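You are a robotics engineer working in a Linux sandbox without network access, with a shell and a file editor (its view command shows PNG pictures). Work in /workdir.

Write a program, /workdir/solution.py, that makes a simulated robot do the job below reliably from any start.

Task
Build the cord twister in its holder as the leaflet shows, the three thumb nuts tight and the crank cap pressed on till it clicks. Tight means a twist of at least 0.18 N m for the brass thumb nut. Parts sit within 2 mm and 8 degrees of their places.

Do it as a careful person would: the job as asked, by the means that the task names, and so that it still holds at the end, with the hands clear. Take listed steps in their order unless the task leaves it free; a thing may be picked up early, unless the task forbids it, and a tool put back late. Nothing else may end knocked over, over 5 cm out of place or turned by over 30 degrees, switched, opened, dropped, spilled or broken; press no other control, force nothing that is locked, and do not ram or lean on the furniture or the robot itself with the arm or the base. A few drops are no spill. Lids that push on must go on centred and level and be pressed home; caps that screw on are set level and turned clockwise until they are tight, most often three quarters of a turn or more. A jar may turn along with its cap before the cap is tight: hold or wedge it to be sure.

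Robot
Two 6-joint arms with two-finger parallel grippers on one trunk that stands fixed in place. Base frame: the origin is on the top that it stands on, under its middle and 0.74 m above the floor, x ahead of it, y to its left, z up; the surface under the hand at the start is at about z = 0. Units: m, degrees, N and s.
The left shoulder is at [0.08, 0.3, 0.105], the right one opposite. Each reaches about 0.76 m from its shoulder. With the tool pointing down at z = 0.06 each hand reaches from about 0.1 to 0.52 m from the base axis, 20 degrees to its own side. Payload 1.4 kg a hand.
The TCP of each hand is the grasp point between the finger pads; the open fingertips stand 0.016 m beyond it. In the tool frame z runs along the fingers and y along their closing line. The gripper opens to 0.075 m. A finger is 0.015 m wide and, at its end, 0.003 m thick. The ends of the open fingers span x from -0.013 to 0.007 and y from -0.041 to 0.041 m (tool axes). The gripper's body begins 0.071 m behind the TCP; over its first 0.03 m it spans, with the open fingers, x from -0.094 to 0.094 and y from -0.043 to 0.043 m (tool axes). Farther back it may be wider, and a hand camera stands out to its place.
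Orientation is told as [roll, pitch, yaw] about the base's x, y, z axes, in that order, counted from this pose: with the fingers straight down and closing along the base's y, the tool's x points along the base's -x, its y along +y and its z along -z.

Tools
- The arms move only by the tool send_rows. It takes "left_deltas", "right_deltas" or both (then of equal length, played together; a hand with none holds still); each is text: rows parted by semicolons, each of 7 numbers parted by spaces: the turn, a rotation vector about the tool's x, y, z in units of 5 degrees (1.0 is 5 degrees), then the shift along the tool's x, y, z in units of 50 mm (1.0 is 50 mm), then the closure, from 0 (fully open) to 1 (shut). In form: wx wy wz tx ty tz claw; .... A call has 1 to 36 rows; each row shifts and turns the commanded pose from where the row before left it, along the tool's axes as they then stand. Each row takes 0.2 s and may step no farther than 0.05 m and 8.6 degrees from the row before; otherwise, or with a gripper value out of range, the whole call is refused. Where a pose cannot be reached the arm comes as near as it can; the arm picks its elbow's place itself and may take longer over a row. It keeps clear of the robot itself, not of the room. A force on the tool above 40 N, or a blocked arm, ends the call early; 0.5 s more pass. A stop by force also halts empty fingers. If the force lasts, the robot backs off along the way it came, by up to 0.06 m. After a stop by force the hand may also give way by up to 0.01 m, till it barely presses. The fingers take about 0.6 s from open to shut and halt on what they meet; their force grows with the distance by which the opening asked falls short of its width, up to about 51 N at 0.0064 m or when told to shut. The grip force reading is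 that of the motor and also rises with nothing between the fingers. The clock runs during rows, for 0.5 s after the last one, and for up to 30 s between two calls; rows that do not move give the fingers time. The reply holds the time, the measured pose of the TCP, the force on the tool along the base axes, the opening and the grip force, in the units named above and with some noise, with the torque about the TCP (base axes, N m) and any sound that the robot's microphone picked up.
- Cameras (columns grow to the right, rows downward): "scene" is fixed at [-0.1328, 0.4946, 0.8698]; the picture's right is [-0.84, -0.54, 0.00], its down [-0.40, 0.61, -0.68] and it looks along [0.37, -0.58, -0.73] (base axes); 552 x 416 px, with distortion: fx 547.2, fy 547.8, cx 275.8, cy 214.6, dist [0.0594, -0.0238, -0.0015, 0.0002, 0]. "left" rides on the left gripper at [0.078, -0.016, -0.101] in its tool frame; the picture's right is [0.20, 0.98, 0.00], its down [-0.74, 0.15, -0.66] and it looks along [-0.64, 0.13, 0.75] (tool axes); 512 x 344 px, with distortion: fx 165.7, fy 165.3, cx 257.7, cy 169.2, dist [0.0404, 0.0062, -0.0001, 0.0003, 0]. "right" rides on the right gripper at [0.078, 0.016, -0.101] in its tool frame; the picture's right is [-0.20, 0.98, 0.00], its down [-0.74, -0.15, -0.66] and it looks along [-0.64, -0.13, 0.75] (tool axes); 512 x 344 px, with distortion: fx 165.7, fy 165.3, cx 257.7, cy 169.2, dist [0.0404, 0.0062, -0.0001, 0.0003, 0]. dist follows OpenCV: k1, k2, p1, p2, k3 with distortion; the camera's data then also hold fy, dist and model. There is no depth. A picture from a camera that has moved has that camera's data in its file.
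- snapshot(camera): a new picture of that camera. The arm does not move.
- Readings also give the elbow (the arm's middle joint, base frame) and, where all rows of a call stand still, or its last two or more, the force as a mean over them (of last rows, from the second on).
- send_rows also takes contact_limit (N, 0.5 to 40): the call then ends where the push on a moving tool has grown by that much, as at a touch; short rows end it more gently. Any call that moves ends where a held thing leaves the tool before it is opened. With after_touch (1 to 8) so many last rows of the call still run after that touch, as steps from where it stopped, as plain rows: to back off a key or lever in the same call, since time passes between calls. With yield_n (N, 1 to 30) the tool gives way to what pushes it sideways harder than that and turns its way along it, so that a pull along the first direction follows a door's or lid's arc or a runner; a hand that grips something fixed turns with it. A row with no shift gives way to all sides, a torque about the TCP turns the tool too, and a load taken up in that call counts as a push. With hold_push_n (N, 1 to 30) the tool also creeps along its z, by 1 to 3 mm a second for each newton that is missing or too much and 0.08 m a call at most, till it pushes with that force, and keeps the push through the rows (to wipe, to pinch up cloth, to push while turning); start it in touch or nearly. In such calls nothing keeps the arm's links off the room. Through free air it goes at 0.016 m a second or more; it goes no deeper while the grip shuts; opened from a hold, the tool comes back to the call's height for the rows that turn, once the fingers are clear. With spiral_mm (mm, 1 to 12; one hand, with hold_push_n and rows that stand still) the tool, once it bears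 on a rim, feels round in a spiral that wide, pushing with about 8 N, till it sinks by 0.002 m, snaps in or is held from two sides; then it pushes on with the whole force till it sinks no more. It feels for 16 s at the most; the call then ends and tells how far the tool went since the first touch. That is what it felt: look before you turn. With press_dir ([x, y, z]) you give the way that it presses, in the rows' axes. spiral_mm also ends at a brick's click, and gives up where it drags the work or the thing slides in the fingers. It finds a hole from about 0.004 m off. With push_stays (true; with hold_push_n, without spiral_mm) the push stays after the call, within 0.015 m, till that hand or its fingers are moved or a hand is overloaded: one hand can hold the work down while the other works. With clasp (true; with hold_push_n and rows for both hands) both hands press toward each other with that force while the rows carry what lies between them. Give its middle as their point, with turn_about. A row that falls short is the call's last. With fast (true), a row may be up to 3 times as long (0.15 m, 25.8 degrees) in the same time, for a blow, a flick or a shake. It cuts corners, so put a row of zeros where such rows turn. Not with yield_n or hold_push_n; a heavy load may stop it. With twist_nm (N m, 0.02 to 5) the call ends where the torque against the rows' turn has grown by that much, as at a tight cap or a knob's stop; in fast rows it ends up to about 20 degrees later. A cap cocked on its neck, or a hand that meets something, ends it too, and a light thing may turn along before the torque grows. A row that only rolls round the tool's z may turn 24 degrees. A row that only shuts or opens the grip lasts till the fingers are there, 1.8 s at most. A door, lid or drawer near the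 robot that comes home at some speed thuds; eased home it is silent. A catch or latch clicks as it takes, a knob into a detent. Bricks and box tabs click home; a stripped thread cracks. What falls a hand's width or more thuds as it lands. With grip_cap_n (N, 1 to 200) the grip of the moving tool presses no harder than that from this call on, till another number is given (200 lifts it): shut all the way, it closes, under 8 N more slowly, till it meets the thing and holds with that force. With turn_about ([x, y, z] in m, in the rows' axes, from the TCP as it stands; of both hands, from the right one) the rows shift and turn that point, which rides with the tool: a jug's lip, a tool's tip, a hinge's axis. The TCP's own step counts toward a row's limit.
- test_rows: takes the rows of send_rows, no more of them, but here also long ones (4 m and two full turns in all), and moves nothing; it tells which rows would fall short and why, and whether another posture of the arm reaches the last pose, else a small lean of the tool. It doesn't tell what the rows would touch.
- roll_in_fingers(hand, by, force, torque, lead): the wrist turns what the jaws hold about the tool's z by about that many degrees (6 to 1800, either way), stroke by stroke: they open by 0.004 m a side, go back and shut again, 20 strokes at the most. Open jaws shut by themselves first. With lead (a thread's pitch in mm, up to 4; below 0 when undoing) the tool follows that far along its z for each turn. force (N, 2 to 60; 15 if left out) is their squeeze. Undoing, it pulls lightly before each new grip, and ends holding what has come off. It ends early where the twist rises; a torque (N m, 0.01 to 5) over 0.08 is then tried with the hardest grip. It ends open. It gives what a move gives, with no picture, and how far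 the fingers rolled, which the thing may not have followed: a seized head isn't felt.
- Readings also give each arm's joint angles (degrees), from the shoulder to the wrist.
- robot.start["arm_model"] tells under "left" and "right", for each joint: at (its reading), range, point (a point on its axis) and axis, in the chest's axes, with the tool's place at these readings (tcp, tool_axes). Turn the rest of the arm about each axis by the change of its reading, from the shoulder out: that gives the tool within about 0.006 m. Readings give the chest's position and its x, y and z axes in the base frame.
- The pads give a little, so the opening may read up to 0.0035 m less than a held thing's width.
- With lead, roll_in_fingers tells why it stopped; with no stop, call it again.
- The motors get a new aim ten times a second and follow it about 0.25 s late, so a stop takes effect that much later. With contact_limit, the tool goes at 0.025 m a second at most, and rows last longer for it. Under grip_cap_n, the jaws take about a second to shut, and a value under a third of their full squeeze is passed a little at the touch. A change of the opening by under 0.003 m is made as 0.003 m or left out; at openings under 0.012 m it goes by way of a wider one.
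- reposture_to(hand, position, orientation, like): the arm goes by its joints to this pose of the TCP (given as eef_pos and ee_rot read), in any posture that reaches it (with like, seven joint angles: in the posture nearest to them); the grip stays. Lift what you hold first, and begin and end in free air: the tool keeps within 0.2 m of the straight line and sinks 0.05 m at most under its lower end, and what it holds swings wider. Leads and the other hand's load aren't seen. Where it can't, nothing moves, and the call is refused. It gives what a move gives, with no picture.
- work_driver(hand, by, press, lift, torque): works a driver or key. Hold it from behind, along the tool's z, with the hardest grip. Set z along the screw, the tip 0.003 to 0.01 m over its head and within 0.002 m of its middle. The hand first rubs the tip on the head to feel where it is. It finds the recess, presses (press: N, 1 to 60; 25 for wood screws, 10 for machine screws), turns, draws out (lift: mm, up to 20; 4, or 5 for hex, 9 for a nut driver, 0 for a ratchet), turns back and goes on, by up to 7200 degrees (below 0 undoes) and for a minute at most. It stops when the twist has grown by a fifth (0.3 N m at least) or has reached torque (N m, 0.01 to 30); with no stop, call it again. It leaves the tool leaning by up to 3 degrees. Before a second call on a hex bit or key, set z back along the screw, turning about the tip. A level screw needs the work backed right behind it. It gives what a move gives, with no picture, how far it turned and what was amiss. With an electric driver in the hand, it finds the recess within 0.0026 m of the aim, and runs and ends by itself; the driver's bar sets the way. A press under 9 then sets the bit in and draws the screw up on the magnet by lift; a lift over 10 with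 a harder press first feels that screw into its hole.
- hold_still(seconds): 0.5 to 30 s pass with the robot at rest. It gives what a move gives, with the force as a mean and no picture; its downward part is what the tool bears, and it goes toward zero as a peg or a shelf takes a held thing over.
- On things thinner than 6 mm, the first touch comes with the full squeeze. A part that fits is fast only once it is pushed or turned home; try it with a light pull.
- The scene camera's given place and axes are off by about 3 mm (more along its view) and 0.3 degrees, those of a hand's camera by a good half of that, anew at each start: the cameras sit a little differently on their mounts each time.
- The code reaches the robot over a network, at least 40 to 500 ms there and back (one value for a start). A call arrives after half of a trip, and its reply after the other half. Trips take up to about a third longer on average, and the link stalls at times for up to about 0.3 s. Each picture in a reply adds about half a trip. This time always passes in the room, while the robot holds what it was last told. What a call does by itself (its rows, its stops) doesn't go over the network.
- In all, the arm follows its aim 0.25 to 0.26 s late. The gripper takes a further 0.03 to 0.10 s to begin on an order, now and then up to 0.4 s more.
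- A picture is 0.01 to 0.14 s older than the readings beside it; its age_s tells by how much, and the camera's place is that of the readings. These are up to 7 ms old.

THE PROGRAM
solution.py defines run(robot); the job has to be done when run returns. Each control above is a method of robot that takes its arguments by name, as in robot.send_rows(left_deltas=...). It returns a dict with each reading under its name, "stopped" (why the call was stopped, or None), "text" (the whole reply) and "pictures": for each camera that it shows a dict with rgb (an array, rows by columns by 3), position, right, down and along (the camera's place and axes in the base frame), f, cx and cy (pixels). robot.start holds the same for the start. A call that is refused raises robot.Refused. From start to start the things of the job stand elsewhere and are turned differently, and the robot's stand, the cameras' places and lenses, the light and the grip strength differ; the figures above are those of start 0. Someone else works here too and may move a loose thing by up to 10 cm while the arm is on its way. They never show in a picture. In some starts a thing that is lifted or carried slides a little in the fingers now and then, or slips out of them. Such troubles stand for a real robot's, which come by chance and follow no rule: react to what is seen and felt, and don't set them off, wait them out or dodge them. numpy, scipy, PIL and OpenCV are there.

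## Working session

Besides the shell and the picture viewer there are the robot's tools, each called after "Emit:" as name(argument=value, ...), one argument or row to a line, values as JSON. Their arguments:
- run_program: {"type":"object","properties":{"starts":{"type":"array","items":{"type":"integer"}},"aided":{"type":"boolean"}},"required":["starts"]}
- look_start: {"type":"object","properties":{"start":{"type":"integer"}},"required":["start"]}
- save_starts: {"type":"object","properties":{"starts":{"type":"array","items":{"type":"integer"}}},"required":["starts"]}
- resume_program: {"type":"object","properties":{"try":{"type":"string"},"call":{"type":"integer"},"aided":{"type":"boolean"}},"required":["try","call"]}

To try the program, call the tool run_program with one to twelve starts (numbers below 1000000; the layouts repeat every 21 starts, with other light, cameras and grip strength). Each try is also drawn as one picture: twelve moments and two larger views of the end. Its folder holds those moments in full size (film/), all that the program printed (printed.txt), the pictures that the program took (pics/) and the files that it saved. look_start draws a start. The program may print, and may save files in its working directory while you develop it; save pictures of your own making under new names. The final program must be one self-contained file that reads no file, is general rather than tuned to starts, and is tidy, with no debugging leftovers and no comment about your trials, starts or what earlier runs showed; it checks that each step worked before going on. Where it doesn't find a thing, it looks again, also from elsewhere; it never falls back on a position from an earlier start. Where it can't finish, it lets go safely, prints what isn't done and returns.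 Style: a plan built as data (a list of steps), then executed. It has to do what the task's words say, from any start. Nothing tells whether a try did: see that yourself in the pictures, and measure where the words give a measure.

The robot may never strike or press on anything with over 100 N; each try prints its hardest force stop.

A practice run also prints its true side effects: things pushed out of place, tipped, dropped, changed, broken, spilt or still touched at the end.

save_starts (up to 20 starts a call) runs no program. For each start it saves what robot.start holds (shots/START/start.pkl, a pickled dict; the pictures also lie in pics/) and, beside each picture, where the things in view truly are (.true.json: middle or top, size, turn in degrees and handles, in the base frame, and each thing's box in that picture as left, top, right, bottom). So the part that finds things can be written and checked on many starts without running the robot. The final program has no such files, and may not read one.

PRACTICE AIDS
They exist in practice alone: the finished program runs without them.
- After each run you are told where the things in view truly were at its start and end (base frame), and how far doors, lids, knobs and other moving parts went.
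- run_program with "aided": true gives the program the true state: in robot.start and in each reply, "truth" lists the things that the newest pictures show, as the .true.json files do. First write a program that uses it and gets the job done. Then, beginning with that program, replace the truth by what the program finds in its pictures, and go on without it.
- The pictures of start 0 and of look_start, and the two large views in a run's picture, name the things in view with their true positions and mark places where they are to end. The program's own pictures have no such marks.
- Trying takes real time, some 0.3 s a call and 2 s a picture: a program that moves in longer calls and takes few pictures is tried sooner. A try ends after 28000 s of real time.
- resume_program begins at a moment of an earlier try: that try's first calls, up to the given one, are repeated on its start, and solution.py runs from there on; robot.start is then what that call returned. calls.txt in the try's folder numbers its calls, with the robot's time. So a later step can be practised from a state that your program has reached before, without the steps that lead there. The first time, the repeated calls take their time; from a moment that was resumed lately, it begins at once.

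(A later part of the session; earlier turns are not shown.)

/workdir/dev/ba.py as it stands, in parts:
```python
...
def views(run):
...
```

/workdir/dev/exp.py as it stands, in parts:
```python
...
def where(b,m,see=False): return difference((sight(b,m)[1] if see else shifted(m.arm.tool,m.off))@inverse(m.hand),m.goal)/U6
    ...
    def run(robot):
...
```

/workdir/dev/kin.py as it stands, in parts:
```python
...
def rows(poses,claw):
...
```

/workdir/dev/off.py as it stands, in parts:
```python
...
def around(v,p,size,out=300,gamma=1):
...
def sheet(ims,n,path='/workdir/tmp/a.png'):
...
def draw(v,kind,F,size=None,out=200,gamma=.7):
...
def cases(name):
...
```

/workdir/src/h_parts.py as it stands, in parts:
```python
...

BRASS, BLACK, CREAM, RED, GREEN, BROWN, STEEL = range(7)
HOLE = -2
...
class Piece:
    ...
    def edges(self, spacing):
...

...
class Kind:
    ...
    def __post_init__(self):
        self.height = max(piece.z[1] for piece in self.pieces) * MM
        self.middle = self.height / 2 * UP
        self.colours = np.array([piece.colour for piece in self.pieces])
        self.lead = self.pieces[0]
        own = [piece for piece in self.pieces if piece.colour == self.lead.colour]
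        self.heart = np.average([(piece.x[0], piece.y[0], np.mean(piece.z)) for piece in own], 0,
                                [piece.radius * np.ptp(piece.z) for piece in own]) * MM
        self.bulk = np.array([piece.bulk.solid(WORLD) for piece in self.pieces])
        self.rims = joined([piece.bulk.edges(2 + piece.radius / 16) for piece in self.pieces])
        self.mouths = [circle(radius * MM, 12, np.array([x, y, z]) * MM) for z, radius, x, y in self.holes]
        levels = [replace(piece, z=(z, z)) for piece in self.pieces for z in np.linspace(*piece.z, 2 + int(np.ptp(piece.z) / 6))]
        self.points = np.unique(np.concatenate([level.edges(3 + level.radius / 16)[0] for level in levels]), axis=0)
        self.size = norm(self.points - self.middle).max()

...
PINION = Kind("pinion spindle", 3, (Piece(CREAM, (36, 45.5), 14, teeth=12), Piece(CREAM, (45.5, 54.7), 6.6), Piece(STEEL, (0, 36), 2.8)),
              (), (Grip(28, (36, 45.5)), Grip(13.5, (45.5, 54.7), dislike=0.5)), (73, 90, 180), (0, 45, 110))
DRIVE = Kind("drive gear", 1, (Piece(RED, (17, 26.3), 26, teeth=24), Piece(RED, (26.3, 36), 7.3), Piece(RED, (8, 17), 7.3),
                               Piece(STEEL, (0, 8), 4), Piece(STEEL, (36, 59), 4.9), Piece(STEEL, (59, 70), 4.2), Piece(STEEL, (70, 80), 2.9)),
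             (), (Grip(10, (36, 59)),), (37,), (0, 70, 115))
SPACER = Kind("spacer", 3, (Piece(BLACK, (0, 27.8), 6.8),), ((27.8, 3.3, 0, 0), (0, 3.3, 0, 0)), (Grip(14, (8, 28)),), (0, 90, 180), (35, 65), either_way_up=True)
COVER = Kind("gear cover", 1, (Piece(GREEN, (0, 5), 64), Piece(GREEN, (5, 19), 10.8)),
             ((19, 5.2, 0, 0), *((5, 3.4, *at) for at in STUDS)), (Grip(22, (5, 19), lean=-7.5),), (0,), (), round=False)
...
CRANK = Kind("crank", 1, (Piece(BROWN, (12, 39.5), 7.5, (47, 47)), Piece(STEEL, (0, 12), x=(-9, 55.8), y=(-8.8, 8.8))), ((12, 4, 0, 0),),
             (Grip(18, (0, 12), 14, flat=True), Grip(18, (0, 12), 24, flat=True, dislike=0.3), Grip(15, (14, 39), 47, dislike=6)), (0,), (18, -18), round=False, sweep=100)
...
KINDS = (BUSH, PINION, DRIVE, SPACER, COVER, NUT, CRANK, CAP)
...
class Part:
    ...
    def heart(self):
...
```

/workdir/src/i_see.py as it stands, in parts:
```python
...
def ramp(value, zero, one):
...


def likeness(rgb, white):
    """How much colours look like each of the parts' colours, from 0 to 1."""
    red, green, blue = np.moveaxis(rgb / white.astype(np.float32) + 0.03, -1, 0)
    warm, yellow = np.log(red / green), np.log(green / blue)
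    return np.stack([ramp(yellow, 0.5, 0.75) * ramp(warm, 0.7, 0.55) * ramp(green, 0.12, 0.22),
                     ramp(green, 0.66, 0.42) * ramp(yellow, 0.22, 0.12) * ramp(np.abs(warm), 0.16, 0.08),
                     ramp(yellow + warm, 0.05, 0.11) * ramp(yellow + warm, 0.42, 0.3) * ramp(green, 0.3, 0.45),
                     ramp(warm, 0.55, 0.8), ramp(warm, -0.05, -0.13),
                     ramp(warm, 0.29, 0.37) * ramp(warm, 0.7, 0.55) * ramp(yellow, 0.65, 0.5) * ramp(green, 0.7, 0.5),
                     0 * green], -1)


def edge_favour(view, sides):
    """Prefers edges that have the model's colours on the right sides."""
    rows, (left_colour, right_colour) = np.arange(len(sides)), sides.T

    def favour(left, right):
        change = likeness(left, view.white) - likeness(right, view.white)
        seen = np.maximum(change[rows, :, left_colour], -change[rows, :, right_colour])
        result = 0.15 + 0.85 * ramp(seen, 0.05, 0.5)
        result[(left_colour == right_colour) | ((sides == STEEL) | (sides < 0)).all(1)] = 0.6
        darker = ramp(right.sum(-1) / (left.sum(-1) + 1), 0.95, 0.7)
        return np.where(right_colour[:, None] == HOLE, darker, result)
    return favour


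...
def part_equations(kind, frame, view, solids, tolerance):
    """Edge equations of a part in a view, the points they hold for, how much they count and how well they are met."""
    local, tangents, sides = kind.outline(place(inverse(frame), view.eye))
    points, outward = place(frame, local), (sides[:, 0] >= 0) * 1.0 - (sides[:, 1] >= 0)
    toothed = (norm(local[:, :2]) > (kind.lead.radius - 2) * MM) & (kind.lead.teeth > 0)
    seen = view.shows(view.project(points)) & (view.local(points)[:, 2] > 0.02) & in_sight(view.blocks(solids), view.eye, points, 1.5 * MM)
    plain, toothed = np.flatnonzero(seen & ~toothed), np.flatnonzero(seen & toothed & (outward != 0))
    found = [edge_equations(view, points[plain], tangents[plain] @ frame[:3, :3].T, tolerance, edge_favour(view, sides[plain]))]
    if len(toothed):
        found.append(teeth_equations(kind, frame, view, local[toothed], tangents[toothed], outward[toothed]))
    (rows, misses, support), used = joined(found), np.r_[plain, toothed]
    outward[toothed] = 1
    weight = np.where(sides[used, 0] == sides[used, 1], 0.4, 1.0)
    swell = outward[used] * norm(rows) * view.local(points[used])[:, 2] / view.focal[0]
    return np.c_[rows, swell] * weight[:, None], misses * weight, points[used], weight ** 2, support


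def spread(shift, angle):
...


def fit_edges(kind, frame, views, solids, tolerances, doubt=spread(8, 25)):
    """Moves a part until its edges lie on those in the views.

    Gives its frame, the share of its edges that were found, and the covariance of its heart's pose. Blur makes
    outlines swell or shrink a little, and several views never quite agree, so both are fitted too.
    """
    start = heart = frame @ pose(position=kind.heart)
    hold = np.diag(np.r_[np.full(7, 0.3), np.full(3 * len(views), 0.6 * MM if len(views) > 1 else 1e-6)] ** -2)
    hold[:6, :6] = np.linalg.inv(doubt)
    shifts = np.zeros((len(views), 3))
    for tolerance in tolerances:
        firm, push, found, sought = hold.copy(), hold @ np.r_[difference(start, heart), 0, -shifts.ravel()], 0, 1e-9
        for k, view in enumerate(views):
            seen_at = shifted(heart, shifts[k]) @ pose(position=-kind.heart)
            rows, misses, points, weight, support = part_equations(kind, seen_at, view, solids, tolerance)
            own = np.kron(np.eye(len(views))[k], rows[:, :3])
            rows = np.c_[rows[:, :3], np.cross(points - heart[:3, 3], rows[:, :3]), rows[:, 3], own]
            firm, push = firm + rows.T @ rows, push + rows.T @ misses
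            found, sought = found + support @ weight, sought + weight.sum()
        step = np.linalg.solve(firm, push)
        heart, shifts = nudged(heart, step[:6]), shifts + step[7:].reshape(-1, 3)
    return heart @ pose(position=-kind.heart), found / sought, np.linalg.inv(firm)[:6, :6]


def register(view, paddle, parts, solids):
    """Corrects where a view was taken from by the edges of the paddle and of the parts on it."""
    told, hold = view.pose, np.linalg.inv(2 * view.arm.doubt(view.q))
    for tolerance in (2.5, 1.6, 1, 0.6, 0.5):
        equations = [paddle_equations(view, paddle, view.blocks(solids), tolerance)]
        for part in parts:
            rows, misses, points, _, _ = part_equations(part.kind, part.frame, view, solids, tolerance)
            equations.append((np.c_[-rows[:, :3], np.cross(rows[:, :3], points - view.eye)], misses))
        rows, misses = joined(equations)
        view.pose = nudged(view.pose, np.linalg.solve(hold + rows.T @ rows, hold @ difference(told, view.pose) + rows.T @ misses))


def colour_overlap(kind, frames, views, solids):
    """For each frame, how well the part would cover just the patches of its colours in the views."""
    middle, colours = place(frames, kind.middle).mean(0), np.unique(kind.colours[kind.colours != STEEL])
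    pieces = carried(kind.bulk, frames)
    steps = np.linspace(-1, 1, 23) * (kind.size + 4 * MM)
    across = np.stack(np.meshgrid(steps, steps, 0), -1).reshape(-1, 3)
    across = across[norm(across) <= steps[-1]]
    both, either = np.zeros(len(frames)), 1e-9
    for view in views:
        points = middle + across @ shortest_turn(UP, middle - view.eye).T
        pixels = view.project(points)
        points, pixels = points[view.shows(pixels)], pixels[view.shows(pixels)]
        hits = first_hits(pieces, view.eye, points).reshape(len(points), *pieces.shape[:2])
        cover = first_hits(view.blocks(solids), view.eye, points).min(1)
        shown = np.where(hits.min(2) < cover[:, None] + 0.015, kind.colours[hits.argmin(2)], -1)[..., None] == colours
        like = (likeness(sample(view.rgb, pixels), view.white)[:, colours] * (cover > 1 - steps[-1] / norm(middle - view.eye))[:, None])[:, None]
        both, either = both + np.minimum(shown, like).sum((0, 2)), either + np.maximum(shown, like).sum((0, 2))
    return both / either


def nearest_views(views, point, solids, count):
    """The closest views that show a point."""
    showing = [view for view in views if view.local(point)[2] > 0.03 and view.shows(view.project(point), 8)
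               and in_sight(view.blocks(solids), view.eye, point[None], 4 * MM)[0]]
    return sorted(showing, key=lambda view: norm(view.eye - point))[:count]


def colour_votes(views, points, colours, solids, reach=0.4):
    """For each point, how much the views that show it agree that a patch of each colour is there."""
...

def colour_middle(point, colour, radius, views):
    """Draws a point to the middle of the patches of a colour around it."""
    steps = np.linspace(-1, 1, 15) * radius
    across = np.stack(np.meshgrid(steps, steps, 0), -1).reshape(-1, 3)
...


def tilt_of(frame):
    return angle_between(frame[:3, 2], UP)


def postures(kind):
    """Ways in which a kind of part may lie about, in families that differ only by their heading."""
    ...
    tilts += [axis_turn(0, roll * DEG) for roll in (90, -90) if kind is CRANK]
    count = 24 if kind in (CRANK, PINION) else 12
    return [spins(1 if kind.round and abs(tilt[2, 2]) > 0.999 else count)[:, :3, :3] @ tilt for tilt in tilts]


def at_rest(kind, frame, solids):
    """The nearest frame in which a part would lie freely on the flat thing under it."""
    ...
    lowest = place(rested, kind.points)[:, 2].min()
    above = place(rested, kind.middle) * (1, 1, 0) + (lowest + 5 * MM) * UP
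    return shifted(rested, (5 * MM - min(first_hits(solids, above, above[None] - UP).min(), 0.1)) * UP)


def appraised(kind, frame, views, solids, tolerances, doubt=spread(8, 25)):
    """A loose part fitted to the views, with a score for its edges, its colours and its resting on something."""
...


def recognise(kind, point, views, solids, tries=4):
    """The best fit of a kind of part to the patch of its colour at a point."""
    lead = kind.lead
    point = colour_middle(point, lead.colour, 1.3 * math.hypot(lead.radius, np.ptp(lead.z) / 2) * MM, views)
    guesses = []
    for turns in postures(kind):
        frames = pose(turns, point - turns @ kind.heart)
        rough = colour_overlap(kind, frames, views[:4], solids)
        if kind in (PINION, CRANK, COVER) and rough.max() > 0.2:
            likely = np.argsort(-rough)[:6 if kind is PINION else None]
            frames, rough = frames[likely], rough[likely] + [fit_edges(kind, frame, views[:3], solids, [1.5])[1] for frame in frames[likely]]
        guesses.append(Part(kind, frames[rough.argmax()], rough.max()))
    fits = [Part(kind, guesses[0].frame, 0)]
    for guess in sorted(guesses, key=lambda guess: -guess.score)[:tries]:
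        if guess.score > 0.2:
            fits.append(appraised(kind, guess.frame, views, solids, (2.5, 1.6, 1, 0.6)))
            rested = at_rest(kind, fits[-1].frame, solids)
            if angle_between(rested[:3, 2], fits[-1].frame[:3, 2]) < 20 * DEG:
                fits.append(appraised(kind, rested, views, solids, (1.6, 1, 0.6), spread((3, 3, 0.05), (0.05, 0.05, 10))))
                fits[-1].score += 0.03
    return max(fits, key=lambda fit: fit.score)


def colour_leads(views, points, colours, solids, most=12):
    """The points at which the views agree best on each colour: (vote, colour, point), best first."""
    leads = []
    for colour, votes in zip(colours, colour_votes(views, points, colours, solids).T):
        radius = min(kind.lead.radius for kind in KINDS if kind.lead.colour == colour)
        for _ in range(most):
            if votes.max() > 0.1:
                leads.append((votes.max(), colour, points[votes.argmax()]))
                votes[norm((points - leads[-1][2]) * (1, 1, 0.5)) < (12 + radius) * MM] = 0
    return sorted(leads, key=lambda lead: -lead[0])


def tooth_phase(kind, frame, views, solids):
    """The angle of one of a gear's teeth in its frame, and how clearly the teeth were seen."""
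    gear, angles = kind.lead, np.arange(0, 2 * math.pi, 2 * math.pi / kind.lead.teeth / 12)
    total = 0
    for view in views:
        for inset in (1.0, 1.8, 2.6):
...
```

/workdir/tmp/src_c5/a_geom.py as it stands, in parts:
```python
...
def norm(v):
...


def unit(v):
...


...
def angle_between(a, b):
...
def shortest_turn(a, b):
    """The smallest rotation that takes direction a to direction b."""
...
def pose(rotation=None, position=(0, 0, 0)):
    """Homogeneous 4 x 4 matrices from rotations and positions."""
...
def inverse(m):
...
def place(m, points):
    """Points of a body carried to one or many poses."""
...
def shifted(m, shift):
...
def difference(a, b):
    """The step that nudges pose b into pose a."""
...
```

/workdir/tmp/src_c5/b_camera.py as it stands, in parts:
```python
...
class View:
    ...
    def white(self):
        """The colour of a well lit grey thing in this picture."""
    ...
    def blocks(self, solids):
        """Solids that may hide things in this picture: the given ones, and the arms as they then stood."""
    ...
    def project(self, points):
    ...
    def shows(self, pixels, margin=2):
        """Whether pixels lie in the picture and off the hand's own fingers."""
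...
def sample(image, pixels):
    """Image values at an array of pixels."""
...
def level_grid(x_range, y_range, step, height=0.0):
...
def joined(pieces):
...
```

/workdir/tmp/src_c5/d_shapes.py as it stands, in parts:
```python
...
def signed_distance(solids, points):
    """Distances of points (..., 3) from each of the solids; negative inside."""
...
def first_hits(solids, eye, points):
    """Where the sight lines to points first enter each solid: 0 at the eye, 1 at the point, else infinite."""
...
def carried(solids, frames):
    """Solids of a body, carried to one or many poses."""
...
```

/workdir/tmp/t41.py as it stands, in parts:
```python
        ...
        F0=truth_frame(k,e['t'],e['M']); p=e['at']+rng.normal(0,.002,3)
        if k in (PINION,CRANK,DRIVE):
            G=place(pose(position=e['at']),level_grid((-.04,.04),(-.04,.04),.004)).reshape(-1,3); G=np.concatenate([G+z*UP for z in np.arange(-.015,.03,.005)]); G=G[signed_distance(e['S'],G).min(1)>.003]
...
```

View /workdir/tmp/a.png

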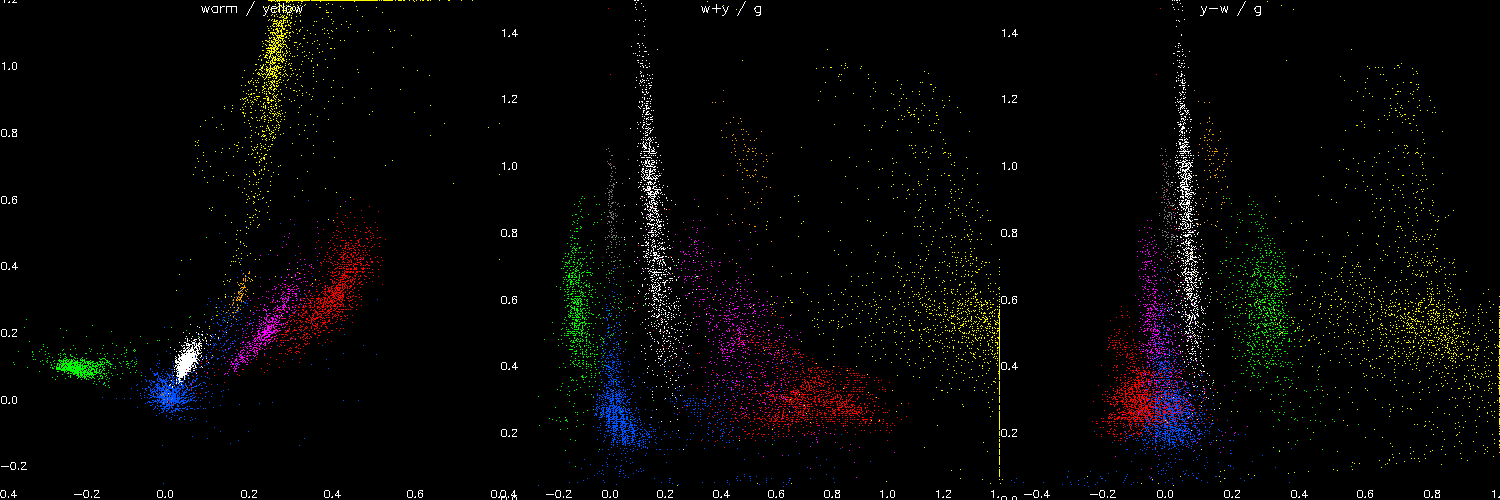

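```bash
cd /workdir; export OMP_NUM_THREADS=1 OPENBLAS_NUM_THREADS=1; python - <<'P'
s=open('src/i_see.py').read()
def sub(a,b,new):
    global s
    i=s.index(a); j=s.index(b); s=s[:i]+new+s[j:]
sub('def likeness','def edge_favour','''def likeness(rgb, white):
    """How much colours look like each of the parts' colours, from 0 to 1."""
    red, green, blue = np.moveaxis(rgb / white.astype(np.float32) + 0.03, -1, 0)
    warm, yellow = np.log(red / green), np.log(green / blue)
    tan, lime = yellow + warm, yellow - warm
    return np.stack([ramp(yellow, 0.45, 0.7) * ramp(lime, 0.2, 0.35) * ramp(green, 0.08, 0.16),
                     ramp(green + 0.5 * tan.clip(0), 0.82, 0.22) * ramp(tan, 0.75, 0.45) * ramp(lime, 0.25, 0.15),
                     ramp(tan, 0.05, 0.11) * ramp(tan, 0.42, 0.3) * ramp(green, 0.3, 0.45) * ramp(lime, -0.04, 0.01),
                     ramp(warm, 0.55, 0.8), ramp(warm, -0.05, -0.13),
                     ramp(warm, 0.24, 0.38) * ramp(warm, 0.7, 0.55) * ramp(lime, 0.2, 0.08) * ramp(green, 0.75, 0.5),
                     ramp(tan, 0.15, 0.35) * ramp(lime, 0, 0.06), 0 * green], -1)


''')
sub('def colour_overlap','def nearest_views','''def colour_patch(view, middle, radius, colour, solids):
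    """Points across the line of sight, how far each is hidden, and how much it has a colour that the rim has not."""
    steps = np.linspace(-1, 1, 21)
    across = np.stack(np.meshgrid(steps, steps, 0), -1).reshape(-1, 3)
    points = middle + radius * across @ shortest_turn(UP, middle - view.eye).T
    pixels, cover = view.project(points), first_hits(view.blocks(solids), view.eye, points).min(1)
    seen = view.shows(pixels) & (norm(across) < 1.05) & (cover > 1 - radius / norm(middle - view.eye))
    like, rim = likeness(sample(view.rgb, pixels[seen]), view.white)[:, colour], norm(across[seen]) > 0.85
    if rim.sum() > 8:
        floor = np.median(like[rim])
        like = ramp((like - floor) / max(np.percentile(like, 92) - floor, 0.3), 0.2, 0.6)
    return points[seen], cover[seen], like


def colour_overlap(kind, frames, views, solids):
    """For each frame, how well the part would cover just the patch of its colour in the views."""
    pieces, both, either = carried(kind.bulk, frames), np.zeros(len(frames)), 1e-9
    for view in views:
        points, cover, like = colour_patch(view, place(frames, kind.heart).mean(0), kind.girth, kind.lead.colour, solids)
        hits = first_hits(pieces, view.eye, points).reshape(len(points), *pieces.shape[:2])
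        shown = (hits.min(2) < cover[:, None] + 0.015) & (kind.colours[hits.argmin(2)] == kind.lead.colour)
        both, either = both + like @ shown, either + np.maximum(shown, like[:, None]).sum(0)
    return both / either


''')
sub('def colour_middle','def tilt_of','''def colour_middle(point, colour, radius, views, solids):
    """Draws a point to the middle of the patches of a colour around it."""
    for _ in range(3):
        firm, push = 0.05 * np.eye(3), np.zeros(3)
        for view in views:
            points, _, like = colour_patch(view, point, radius, colour, solids)
            weight, sight = (len(points) / 350) ** 4 * min(1, like.sum() / 60), unit(point - view.eye)
            firm += weight * (np.eye(3) - np.outer(sight, sight))
            push += weight * like @ (points - point) / (like.sum() + 1e-6)
        point = point + np.linalg.solve(firm, push)
    return point


''')
s=s.replace("count = 24 if kind in (CRANK, PINION) else 12","count = 25 if kind in (CRANK, PINION, COVER) else 12")
s=s.replace('''    above = place(rested, kind.middle) * (1, 1, 0) + (lowest + 5 * MM) * UP
    return shifted(rested, (5 * MM - min(first_hits(solids, above, above[None] - UP).min(), 0.1)) * UP)
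''','''    above = heart * (1, 1, 0) + max(heart[2] + 10 * MM, 20 * MM) * UP
    return shifted(rested, (above[2] - min(first_hits(solids, above, above[None] - UP).min(), above[2]) - lowest) * UP)
''')
sub('def recognise','def tooth_phase','''def recognise(kind, point, views, solids, tries=4):
    """The best fit of a kind of part to the patch of its colour at a point."""
    if kind is COVER:
        rested = at_rest(kind, pose(position=point), solids)
        point = place(fit_edges(kind, rested, views, solids, (8, 6, 4, 2.5), spread((20, 20, 2), 2))[0], kind.heart)
    else:
        point = colour_middle(point, kind.lead.colour, kind.girth, views, solids)
    guesses = []
    for turns in postures(kind):
        frames = pose(turns, point - turns @ kind.heart)
        rough = colour_overlap(kind, frames, views[:4], solids)
        guesses.append((rough.max(), frames[np.argsort(-rough)[:{PINION: 10, CRANK: None, COVER: None}.get(kind, 1)]]))
    fits = [Part(kind, pose(position=point - kind.heart), 0)]
    for rough, frames in sorted(guesses, key=lambda guess: -guess[0])[:tries]:
        if rough > 0.2:
            frame = max((fit_edges(kind, frame, views[:3], solids, (2.5, 1.2), spread(2, 8)) for frame in frames), key=lambda fit: fit[1])[0]
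            fits.append(appraised(kind, frame, views, solids, (2.5, 1.6, 1, 0.6)))
            rested = at_rest(kind, fits[-1].frame, solids)
            if angle_between(rested[:3, 2], fits[-1].frame[:3, 2]) < 20 * DEG:
                fits.append(appraised(kind, rested, views, solids, (1.6, 1, 0.6), spread((3, 3, 0.05), (0.05, 0.05, 10))))
                fits[-1].score += 0.03
    return max(fits, key=lambda fit: fit.score)


def colour_leads(views, points, colours, solids, most=12):
    """The points at which the views agree best on each colour: (vote, colour, point), best first."""
    leads = []
    for colour, votes in zip(colours, colour_votes(views, points, colours, solids).T):
        radius = min(kind.girth for kind in KINDS if kind.lead.colour == colour)
        for _ in range(most):
            vote, point = votes.max(), points[votes.argmax()]
            if vote < 0.08:
                break
            peak = norm(points - point) < radius
            for _ in range(4):
                point = np.average(points, 0, (norm(points - point) < radius) * ramp(votes, 0.6 * vote, vote) + 1e-12)
            leads.append((vote, colour, point))
            votes[peak | (norm((points - point) * (1, 1, 0.5)) < radius + 5 * MM)] = 0
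    return sorted(leads, key=lambda lead: -lead[0])


''')
s=s.replace("weight = np.where(sides[used, 0] == sides[used, 1], 0.4, 1.0)","weight = np.where(sides[used, 0] == sides[used, 1], 0.4, 1.0) * np.where((sides[used, 1] == HOLE) & (not kind.round), 1.5, 1)")
open('src/i_see.py','w').write(s)
s=open('src/h_parts.py').read()
s=s.replace("BROWN, STEEL = range(7)","BROWN, WOOD, STEEL = range(8)")
s=s.replace("        self.bulk = np","        self.girth = norm(joined([piece.edges(2) for piece in own])[0] - self.heart).max() * 1.1 + 3 * MM\n        self.bulk = np")
open('src/h_parts.py','w').write(s)
P
sed -i 's/if k in (PINION,CRANK,DRIVE):/if k in (PINION,CRANK,DRIVE,COVER):/' tmp/t41.py
python tmp/t41.py bush,cap,nut,spacer,gear,spindle a > tmp/o0.txt 2>&1 & python tmp/t41.py cover,crank o > tmp/o1.txt 2>&1; wait; cat tmp/o0.txt tmp/o1.txt
```

```text
bus0:0.76/0.33  bus1:0.76/0.39  bus2:0.73/0.36  bus3:0.57/0.38 !! d4.7 t0/0 bus4:0.81/0.35  bus5:0.81/0.44  bus6:0.76/0.40  bus7:0.84/0.45  bus8:0.89/0.44  bus9:0.77/0.38  bus10:0.73/0.34  bus11:0.73/0.33  1.5s
cap0:0.67/0.36  cap1:0.79/0.42  cap2:0.37/0.37 !! d4.7 t90/0 cap3:0.78/0.42  cap4:0.69/0.43 !! d6.4 t0/0 cap5:0.91/0.46  cap6:0.84/0.36  cap7:0.77/0.41  cap8:0.93/0.46  cap9:0.80/0.41  1.4s
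nut0:0.84/0.39  nut1:0.65/0.45  nut2:0.57/0.42  nut3:0.75/0.43  nut4:0.68/0.41  nut5:0.80/0.37  nut6:0.83/0.37  nut7:0.56/0.40  1.7s
spa0:0.76/0.48  spa1:0.69/0.40  spa2:0.86/0.59  spa3:0.86/0.56  spa4:0.89/0.55  spa5:0.63/0.40 !! d2.3 t0/0 spa6:crank cap0.33/0.25 !! d7.2 t90/0 spa7:0.90/0.49  spa8:0.83/0.47  spa9:0.58/0.40  spa10:0.76/0.38  spa11:0.94/0.55  spa12:0.68/0.36  spa13:0.81/0.51  1.2s
gea0:0.71  gea1:0.73  gea2:0.77  gea3:0.76  gea4:0.76  gea5:0.74  gea6:0.78  1.8s
spi0:0.75  spi1:0.73  spi2:0.72  spi3:0.71 !! d2.2 t73/73 spi4:0.76  spi5:0.64  spi6:0.73  spi7:0.77  spi8:0.60 !! d2.0 t90/96 spi9:0.50 !! d26.9 t89/90 spi10:0.73  spi11:0.79  spi12:0.78  spi13:0.24 !! d25.4 t73/90 2.6s
cov0:0.90  cov1:0.63  cov2:0.85  cov3:0.86  cov4:0.86  cov5:0.81 !! d3.3 t0/0 cov6:0.81  cov7:0.85  cov8:0.86  cov9:0.89  cov10:0.81  2.0s
cra0:0.24 !! d13.8 t0/0 cra1:0.58  cra2:0.43  cra3:0.62  cra4:0.66  cra5:0.48 !! d4.0 t0/0 cra6:0.57  cra7:0.42 !! d1.7 t12/22 cra8:0.59  cra9:0.55  cra10:0.50 !! d47.9 t0/0 4.6s
```

```bash
cd /workdir; export OMP_NUM_THREADS=1 OPENBLAS_NUM_THREADS=1; python - <<'P'
import cv2,numpy as np
a=cv2.imread('tmp/a.png'); o=cv2.imread('tmp/o.png'); print(a.shape,o.shape)
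cv2.imwrite('tmp/a.png',np.vstack([a[450:],o]))
P
```

```text
(750, 1500, 3) (450, 1500, 3)
```

View /workdir/tmp/a.png

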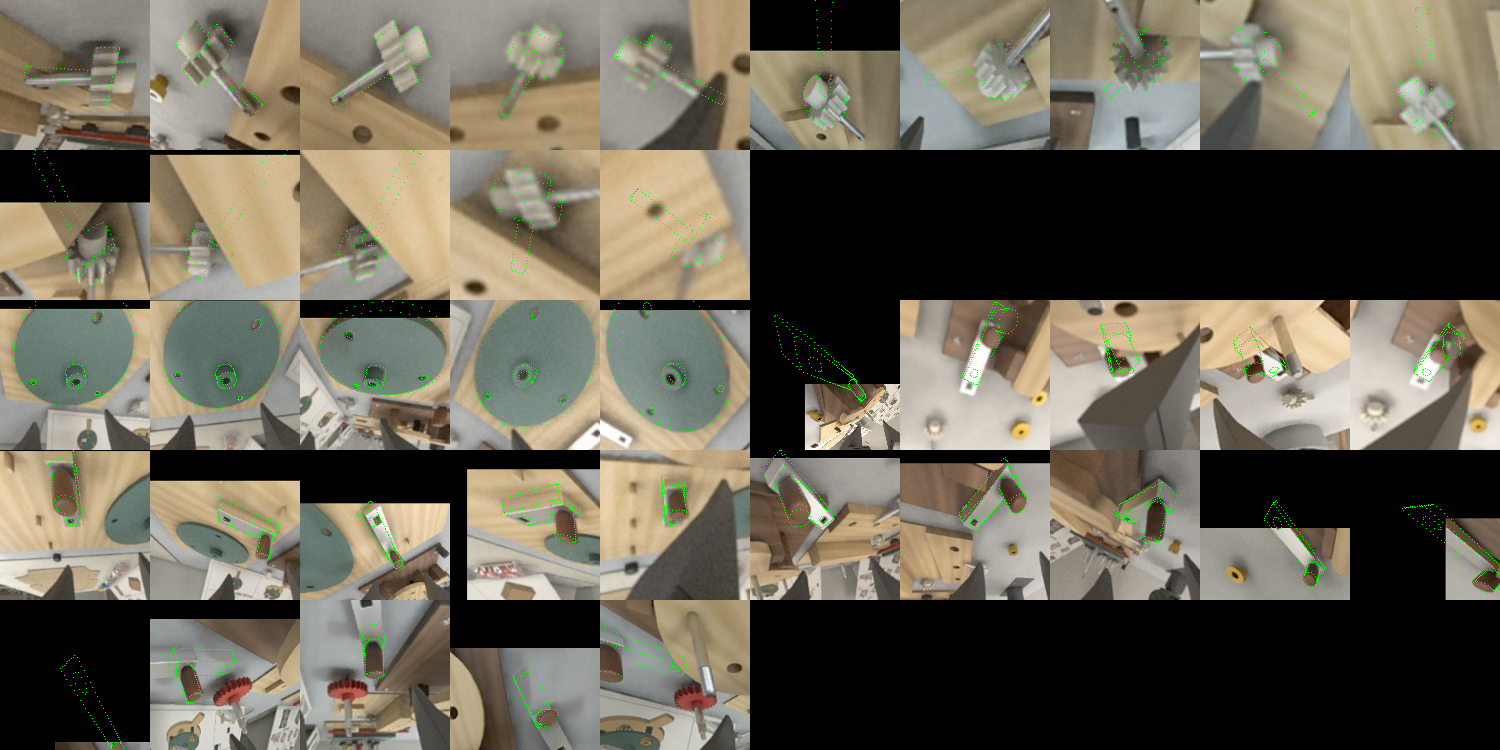

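```bash
cd /workdir; export OMP_NUM_THREADS=1 OPENBLAS_NUM_THREADS=1; python - <<'P'
s=open('src/i_see.py').read()
def sub(a,b,new):
    global s
    i=s.index(a); j=s.index(b); s=s[:i]+new+s[j:]
s=s.replace('''    return np.c_[rows, swell] * weight[:, None], misses * weight, points[used], weight ** 2, support
''','''    found = support @ weight ** 2 + 0.25 * (~seen).sum(), weight @ weight + (~seen).sum()
    return np.c_[rows, swell] * weight[:, None], misses * weight, points[used], np.array(found)
''')
s=s.replace("the points they hold for, how much they count and how well they are met.","the points they hold for, and how much edge was found and sought.")
s=s.replace("firm, push, found, sought = hold.copy(), hold @ np.r_[difference(start, heart), 0, -shifts.ravel()], 0, 1e-9","firm, push, found = hold.copy(), hold @ np.r_[difference(start, heart), 0, -shifts.ravel()], np.array([0, 1e-9])")
s=s.replace("rows, misses, points, weight, support = part_equations(kind, seen_at","rows, misses, points, share = part_equations(kind, seen_at")
s=s.replace('''            firm, push = firm + rows.T @ rows, push + rows.T @ misses
            found, sought = found + support @ weight, sought + weight.sum()
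''','''            firm, push, found = firm + rows.T @ rows, push + rows.T @ misses, found + share
''')
s=s.replace("found / sought, np.linalg.inv","found[0] / found[1], np.linalg.inv")
s=s.replace("rows, misses, points, _, _ = part_equations","rows, misses, points, _ = part_equations")
s=s.replace('''        result[(left_colour == right_colour) | ((sides == STEEL) | (sides < 0)).all(1)] = 0.6
''','''        result[((sides == STEEL) | (sides < 0)).all(1)] = 0.9
        result[(left_colour == right_colour) & (left_colour != STEEL)] = 0.6
''')
sub('def recognise','def colour_leads','''def recognise(kind, point, views, solids, tries=4):
    """The best fit of a kind of part to the patch of its colour at a point."""
    if kind is COVER:
        rested = at_rest(kind, pose(position=point), solids)
        point = place(fit_edges(kind, rested, views, solids, (8, 6, 4, 2.5), spread((20, 20, 2), 2))[0], kind.heart)
    else:
        point = colour_middle(point, kind.lead.colour, kind.girth, views, solids)
    guesses = []
    for turns in postures(kind):
        frames = pose(turns, point - turns @ kind.heart)
        rough = colour_overlap(kind, frames, views[:4], solids)
        guesses += [(rough[k], frames[k]) for k in np.argsort(-rough)[:None if kind.size > 0.025 else 1] if rough[k] > 0.2]
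    guesses.sort(key=lambda guess: -guess[0])
    if kind.size > 0.025:
        fits = [(rough, *fit_edges(kind, frame, views[:3], solids, (3, 1.5), spread(2, 10))) for rough, frame in guesses[:tries * 5 * (1 + 4 * (kind is CRANK))]]
        guesses = sorted(((rough / 4 + edges, frame) for rough, frame, edges, _ in fits), key=lambda guess: -guess[0])
    fits = [Part(kind, pose(position=point - kind.heart), 0)]
    for _, frame in guesses[:tries]:
        fits.append(appraised(kind, frame, views, solids, (2.5, 2, 1.5, 1, 0.6)))
        rested = at_rest(kind, fits[-1].frame, solids)
        if angle_between(rested[:3, 2], fits[-1].frame[:3, 2]) < 20 * DEG:
            fits.append(appraised(kind, rested, views, solids, (2, 1.5, 1, 0.6), spread((3, 3, 0.05), (0.05, 0.05, 10))))
            fits[-1].score += 0.02
    return max(fits, key=lambda fit: fit.score)


''')
open('src/i_see.py','w').write(s)
P
python tmp/t41.py gear,spindle a > tmp/o0.txt 2>&1 & python tmp/t41.py cover,crank o > tmp/o1.txt 2>&1; wait; cat tmp/o0.txt tmp/o1.txt; python - <<'P'
import sys;sys.path.insert(0,'dev')
from exp import *
for n,i in (('crank',5),('crank',7),('spindle',9),('spindle',13),('bush',3),('cap',4)): e=cases(n)[i]; print(e['run'],e['t'],place(inverse(e['paddle']),e['at'])/MM)
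P
```

```text
gea0:0.75  gea1:0.77  gea2:0.81  gea3:0.79  gea4:0.79  gea5:0.77  gea6:0.82  2.8s
spi0:0.77  spi1:0.73  spi2:0.75  spi3:0.74 !! d2.5 t72/73 spi4:0.80  spi5:0.64  spi6:0.74  spi7:0.80  spi8:0.65  spi9:0.23 !! d18.9 t45/90 spi10:0.76  spi11:0.82  spi12:0.81  spi13:0.58 !! d3.4 t73/90 2.3s
cov0:0.82  cov1:0.57  cov2:0.77  cov3:0.79  cov4:0.84  cov5:0.79 !! d3.4 t0/0 cov6:0.78  cov7:0.79  cov8:0.83  cov9:0.85  cov10:0.77  2.5s
cra0:0.31 !! d6.4 t0/0 cra1:0.58  cra2:0.43 !! d1.4 t6/11 cra3:0.63  cra4:0.69  cra5:0.61 !! d3.4 t0/0 cra6:0.60  cra7:0.52  cra8:0.68  cra9:0.58  cra10:0.66  4.4s
008_start11 {'name': 'twister crank', 'centre': [0.337, -0.219, 0.028], 'size': [0.065, 0.018, 0.04], 'yaw': 93.0, 'tilt': 0, 'foot_top_z': [0.008, 0.048]} [ -11. -164.   28.]
008_start14 {'name': 'twister crank', 'centre': [0.214, 0.001, 0.028], 'size': [0.065, 0.018, 0.04], 'yaw': -121.0, 'tilt': 22, 'foot_top_z': [0.0, 0.056]} [-134.   56.   28.]
008_start2 {'name': 'pinion spindle', 'centre': [0.448, 0.11, 0.018], 'size': [0.028, 0.028, 0.055], 'yaw': 29.0, 'tilt': 90, 'foot_top_z': [0.004, 0.032]} [100. 165.  18.]
008_start9 {'name': 'pinion spindle', 'centre': [0.417, 0.194, 0.018], 'size': [0.028, 0.028, 0.055], 'yaw': -126.0, 'tilt': 90, 'foot_top_z': [0.004, 0.032]} [ 69. 249.  18.]
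008_start11 {'name': 'brass bush', 'centre': [0.177, -0.217, 0.008], 'size': [0.017, 0.017, 0.016], 'yaw': 89.0, 'tilt': 0, 'foot_top_z': [0.0, 0.017]} [-171. -162.    8.]
008_start11 {'name': 'crank cap', 'centre': [0.302, -0.368, 0.007], 'size': [0.016, 0.016, 0.014], 'yaw': -116.0, 'tilt': 0, 'foot_top_z': [0.0, 0.014]} [ -46. -313.    7.]
```

```bash
cd /workdir; export OMP_NUM_THREADS=1 OPENBLAS_NUM_THREADS=1; cat > tmp/t44.py <<'P'
import sys;sys.path.insert(0,'dev')
from exp import *
ims=[]
for n,i,c in (('spindle',9,CREAM),('spindle',13,CREAM),('crank',0,BROWN),('crank',2,BROWN),('cap',2,BLACK)):
    e=cases(n)[i]
    for v in (e['close']+e['far'])[:6]:
        im=around(v,e['at'],.08,125,1)[0]; L=likeness(im[...,::-1].astype(np.float32),v.white)[...,c]
        ims+=[np.clip(im/v.white[::-1]*170,0,255).astype(np.uint8),cv2.cvtColor((L*255).astype(np.uint8),cv2.COLOR_GRAY2BGR)]
    print(n,i,e['close'][0].white, e['close'][0].side)
sheet(ims,12)
P
python tmp/t44.py
```

```text
spindle 9 [128.54 140.   143.7 ] left
spindle 13 [170.15 171.   168.15] left
crank 0 [180.66 174.   164.11] right
crank 2 [184.12 182.   175.68] right
cap 2 [149.93 148.   147.13] right
```

View /workdir/tmp/a.png

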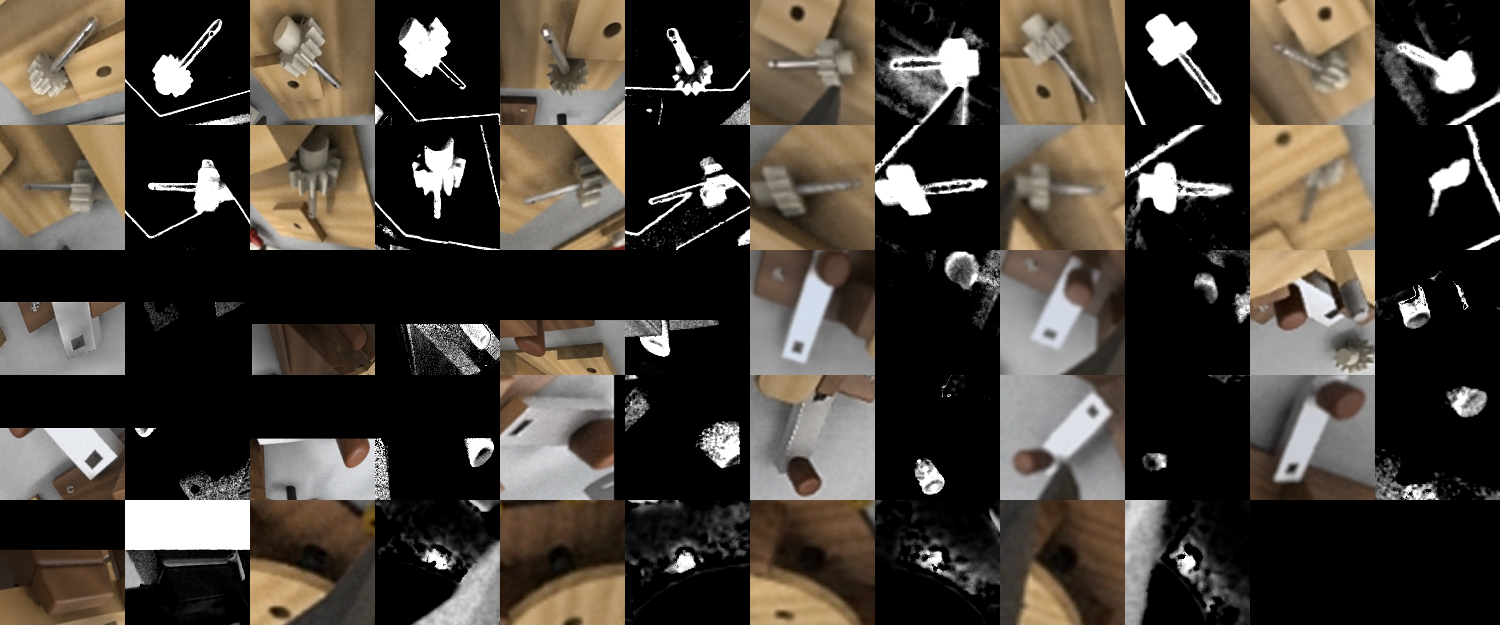

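```bash
cd /workdir; export OMP_NUM_THREADS=1 OPENBLAS_NUM_THREADS=1; cat > tmp/t45.py <<'P'
import sys;sys.path.insert(0,'dev')
from exp import *
ims=[]
for n,i in (('spindle',9),('spindle',13)):
    e=cases(n)[i]; k=PINION; V=e['close']+e['far']; S=e['S']; P=lambda p:place(inverse(e['paddle']),p)/MM
    G=place(pose(position=e['at']),level_grid((-.04,.04),(-.04,.04),.004)).reshape(-1,3); G=np.concatenate([G+z*UP for z in np.arange(-.015,.03,.005)]); G=G[signed_distance(S,G).min(1)>.003]
    l=colour_leads(V,G,[CREAM],S,3); print([(round(a,2),P(c)) for a,b,c in l]); p=l[0][2]; V=nearest_views(V,p,S,5); m=colour_middle(p,CREAM,k.girth,V,S); print(P(m),k.girth)
    for turns in postures(k):
        F=pose(turns,m-turns@k.heart); r=colour_overlap(k,F,V[:4],S); print(r.max().round(2),r.argmax(),end='; ')
    r=recognise(k,p,V,S); print(r.score,P(r.heart)); ims+=[draw(v,k,r.frame,out=200) for v in V]
    for v in V:
        pts,c,l=colour_patch(v,m,k.girth,CREAM,S); print(len(pts),l.mean().round(2),end=' | ')
sheet(ims,5)
P
python tmp/t45.py
```

```text
[(np.float64(0.82), array([105.71, 152.55,  20.2 ])), (np.float64(0.28), array([122.23, 130.86,   8.  ])), (np.float64(0.27), array([ 92.4 , 181.36,  26.43]))]
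[104.59 153.86  19.33] 0.020565346768331858
0.64 17; 0.63 18; 0.57 0; 0.63 0; 0.65 15; 0.62 9; 0.23237038487442677 [104.91 152.3   19.59]
349 0.36 | 349 0.41 | 349 0.29 | 253 0.56 | 349 0.39 | [(np.float64(0.84), array([ 57.86, 258.77,  22.04])), (np.float64(0.43), array([ 82.76, 238.95,  18.03])), (np.float64(0.15), array([ 46.59, 283.18,  40.61]))]
[ 59.12 258.65  21.92] 0.020565346768331858
0.59 22; 0.59 10; 0.51 0; 0.61 0; 0.62 0; 0.59 9; 0.5847319570503943 [ 55.87 259.46  19.59]
310 0.36 | 270 0.38 | 289 0.34 | 349 0.39 | 217 0.38 | 
```

View /workdir/tmp/a.png

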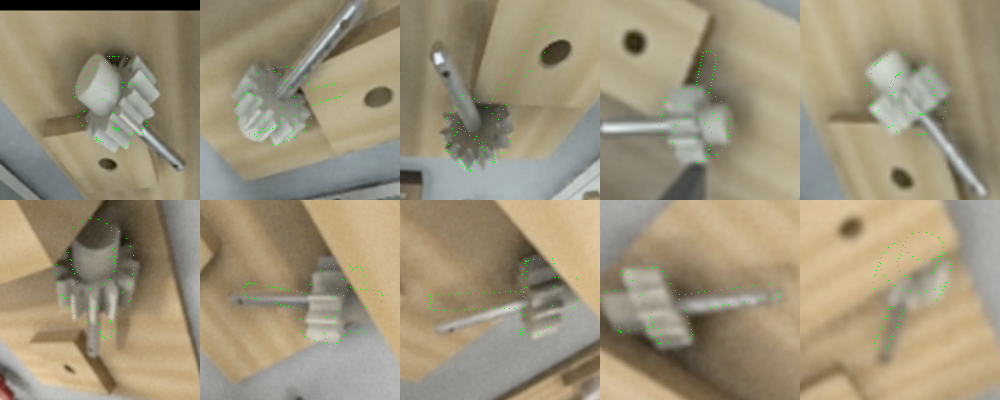

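```bash
cd /workdir; export OMP_NUM_THREADS=1 OPENBLAS_NUM_THREADS=1; python - <<'P'
s=open('src/i_see.py').read()
s=s.replace('''        shown = (hits.min(2) < cover[:, None] + 0.015) & (kind.colours[hits.argmin(2)] == kind.lead.colour)
        both, either = both + like @ shown, either + np.maximum(shown, like[:, None]).sum(0)
''','''        met, own = hits.min(2) < cover[:, None] + 0.015, kind.colours[hits.argmin(2)] == kind.lead.colour
        both, either = both + like @ (met & own), either + (met & own).sum(0) + like @ ~met
''')
s=s.replace("for rough, frame in guesses[:tries * 5 * (1 + 4 * (kind is CRANK))]]","for rough, frame in guesses]")
open('src/i_see.py','w').write(s)
s=open('src/h_parts.py').read()
s=s.replace("(0, 45, 110))","(0, 40, 115))").replace("(0, 70, 115))","(0, 110))")
open('src/h_parts.py','w').write(s)
P
python tmp/t41.py spindle a > tmp/o0.txt 2>&1 & python tmp/t41.py gear,cap,nut o > tmp/o1.txt 2>&1; wait; cat tmp/o0.txt tmp/o1.txt; python - <<'P'
import sys;sys.path.insert(0,'dev')
from exp import *
import cProfile,pstats
e=cases('spindle')[9]; V=nearest_views(e['close']+e['far'],e['at'],e['S'],5)
cProfile.run("recognise(PINION,place(e['paddle'],np.array([105,153,20])*MM),V,e['S'])",'tmp/prof'); pstats.Stats('tmp/prof').sort_stats('cumtime').print_stats(14)
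P
```

```text
spi0:0.79  spi1:0.75  spi2:0.77  spi3:0.76 !! d2.5 t72/73 spi4:0.80  spi5:0.66  spi6:0.76  spi7:0.80  spi8:0.71  spi9:0.62  spi10:0.78  spi11:0.84  spi12:0.82  spi13:0.63  3.5s
gea0:0.76  gea1:0.77  gea2:0.81  gea3:0.80  gea4:0.80  gea5:0.78  gea6:0.82  2.7s
cap0:0.68/0.38  cap1:0.76/0.42  cap2:0.36/0.35 !! d4.5 t89/0 cap3:0.77/0.41  cap4:0.70/0.38 !! d6.5 t0/0 cap5:0.88/0.45  cap6:0.83/0.36  cap7:0.73/0.37  cap8:0.92/0.46  cap9:0.78/0.40  1.3s
nut0:0.81/0.39  nut1:0.61/0.43  nut2:0.59/0.41 !! d2.2 t0/0 nut3:0.74/0.43  nut4:0.67/0.41  nut5:0.78/0.36  nut6:0.83/0.40  nut7:0.55/0.41  1.3s
Sat Dec 26 04:01:10 2026    tmp/prof

         1385321 function calls in 4.257 seconds

   Ordered by: cumulative time
   List reduced from 263 to 14 due to restriction <14>

   ncalls  tottime  percall  cumtime  percall filename:lineno(function)
        1    0.000    0.000    4.261    4.261 {built-in method builtins.exec}
        1    0.000    0.000    4.261    4.261 <string>:1(<module>)
        1    0.002    0.002    4.261    4.261 /workdir/src/i_see.py:203(recognise)
      106    0.043    0.000    3.854    0.036 /workdir/src/i_see.py:74(fit_edges)
      712    0.103    0.000    3.513    0.005 /workdir/src/i_see.py:52(part_equations)
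      712    0.176    0.000    1.189    0.002 /workdir/src/b_camera.py:87(edge_equations)
     2243    0.299    0.000    1.179    0.001 /workdir/src/d_shapes.py:115(first_hits)
    39232    0.856    0.000    0.856    0.000 {method 'reduce' of 'numpy.ufunc' objects}
     1424    0.017    0.000    0.783    0.001 /workdir/src/d_shapes.py:131(in_sight)
     2195    0.154    0.000    0.718    0.000 /workdir/src/i_see.py:9(likeness)
      712    0.076    0.000    0.710    0.001 /workdir/src/i_see.py:37(teeth_equations)
      712    0.029    0.000    0.660    0.001 /workdir/src/h_parts.py:97(outline)
      712    0.050    0.000    0.617    0.001 /workdir/src/i_see.py:26(favour)
        4    0.000    0.000    0.611    0.153 /workdir/src/i_see.py:195(appraised)
```

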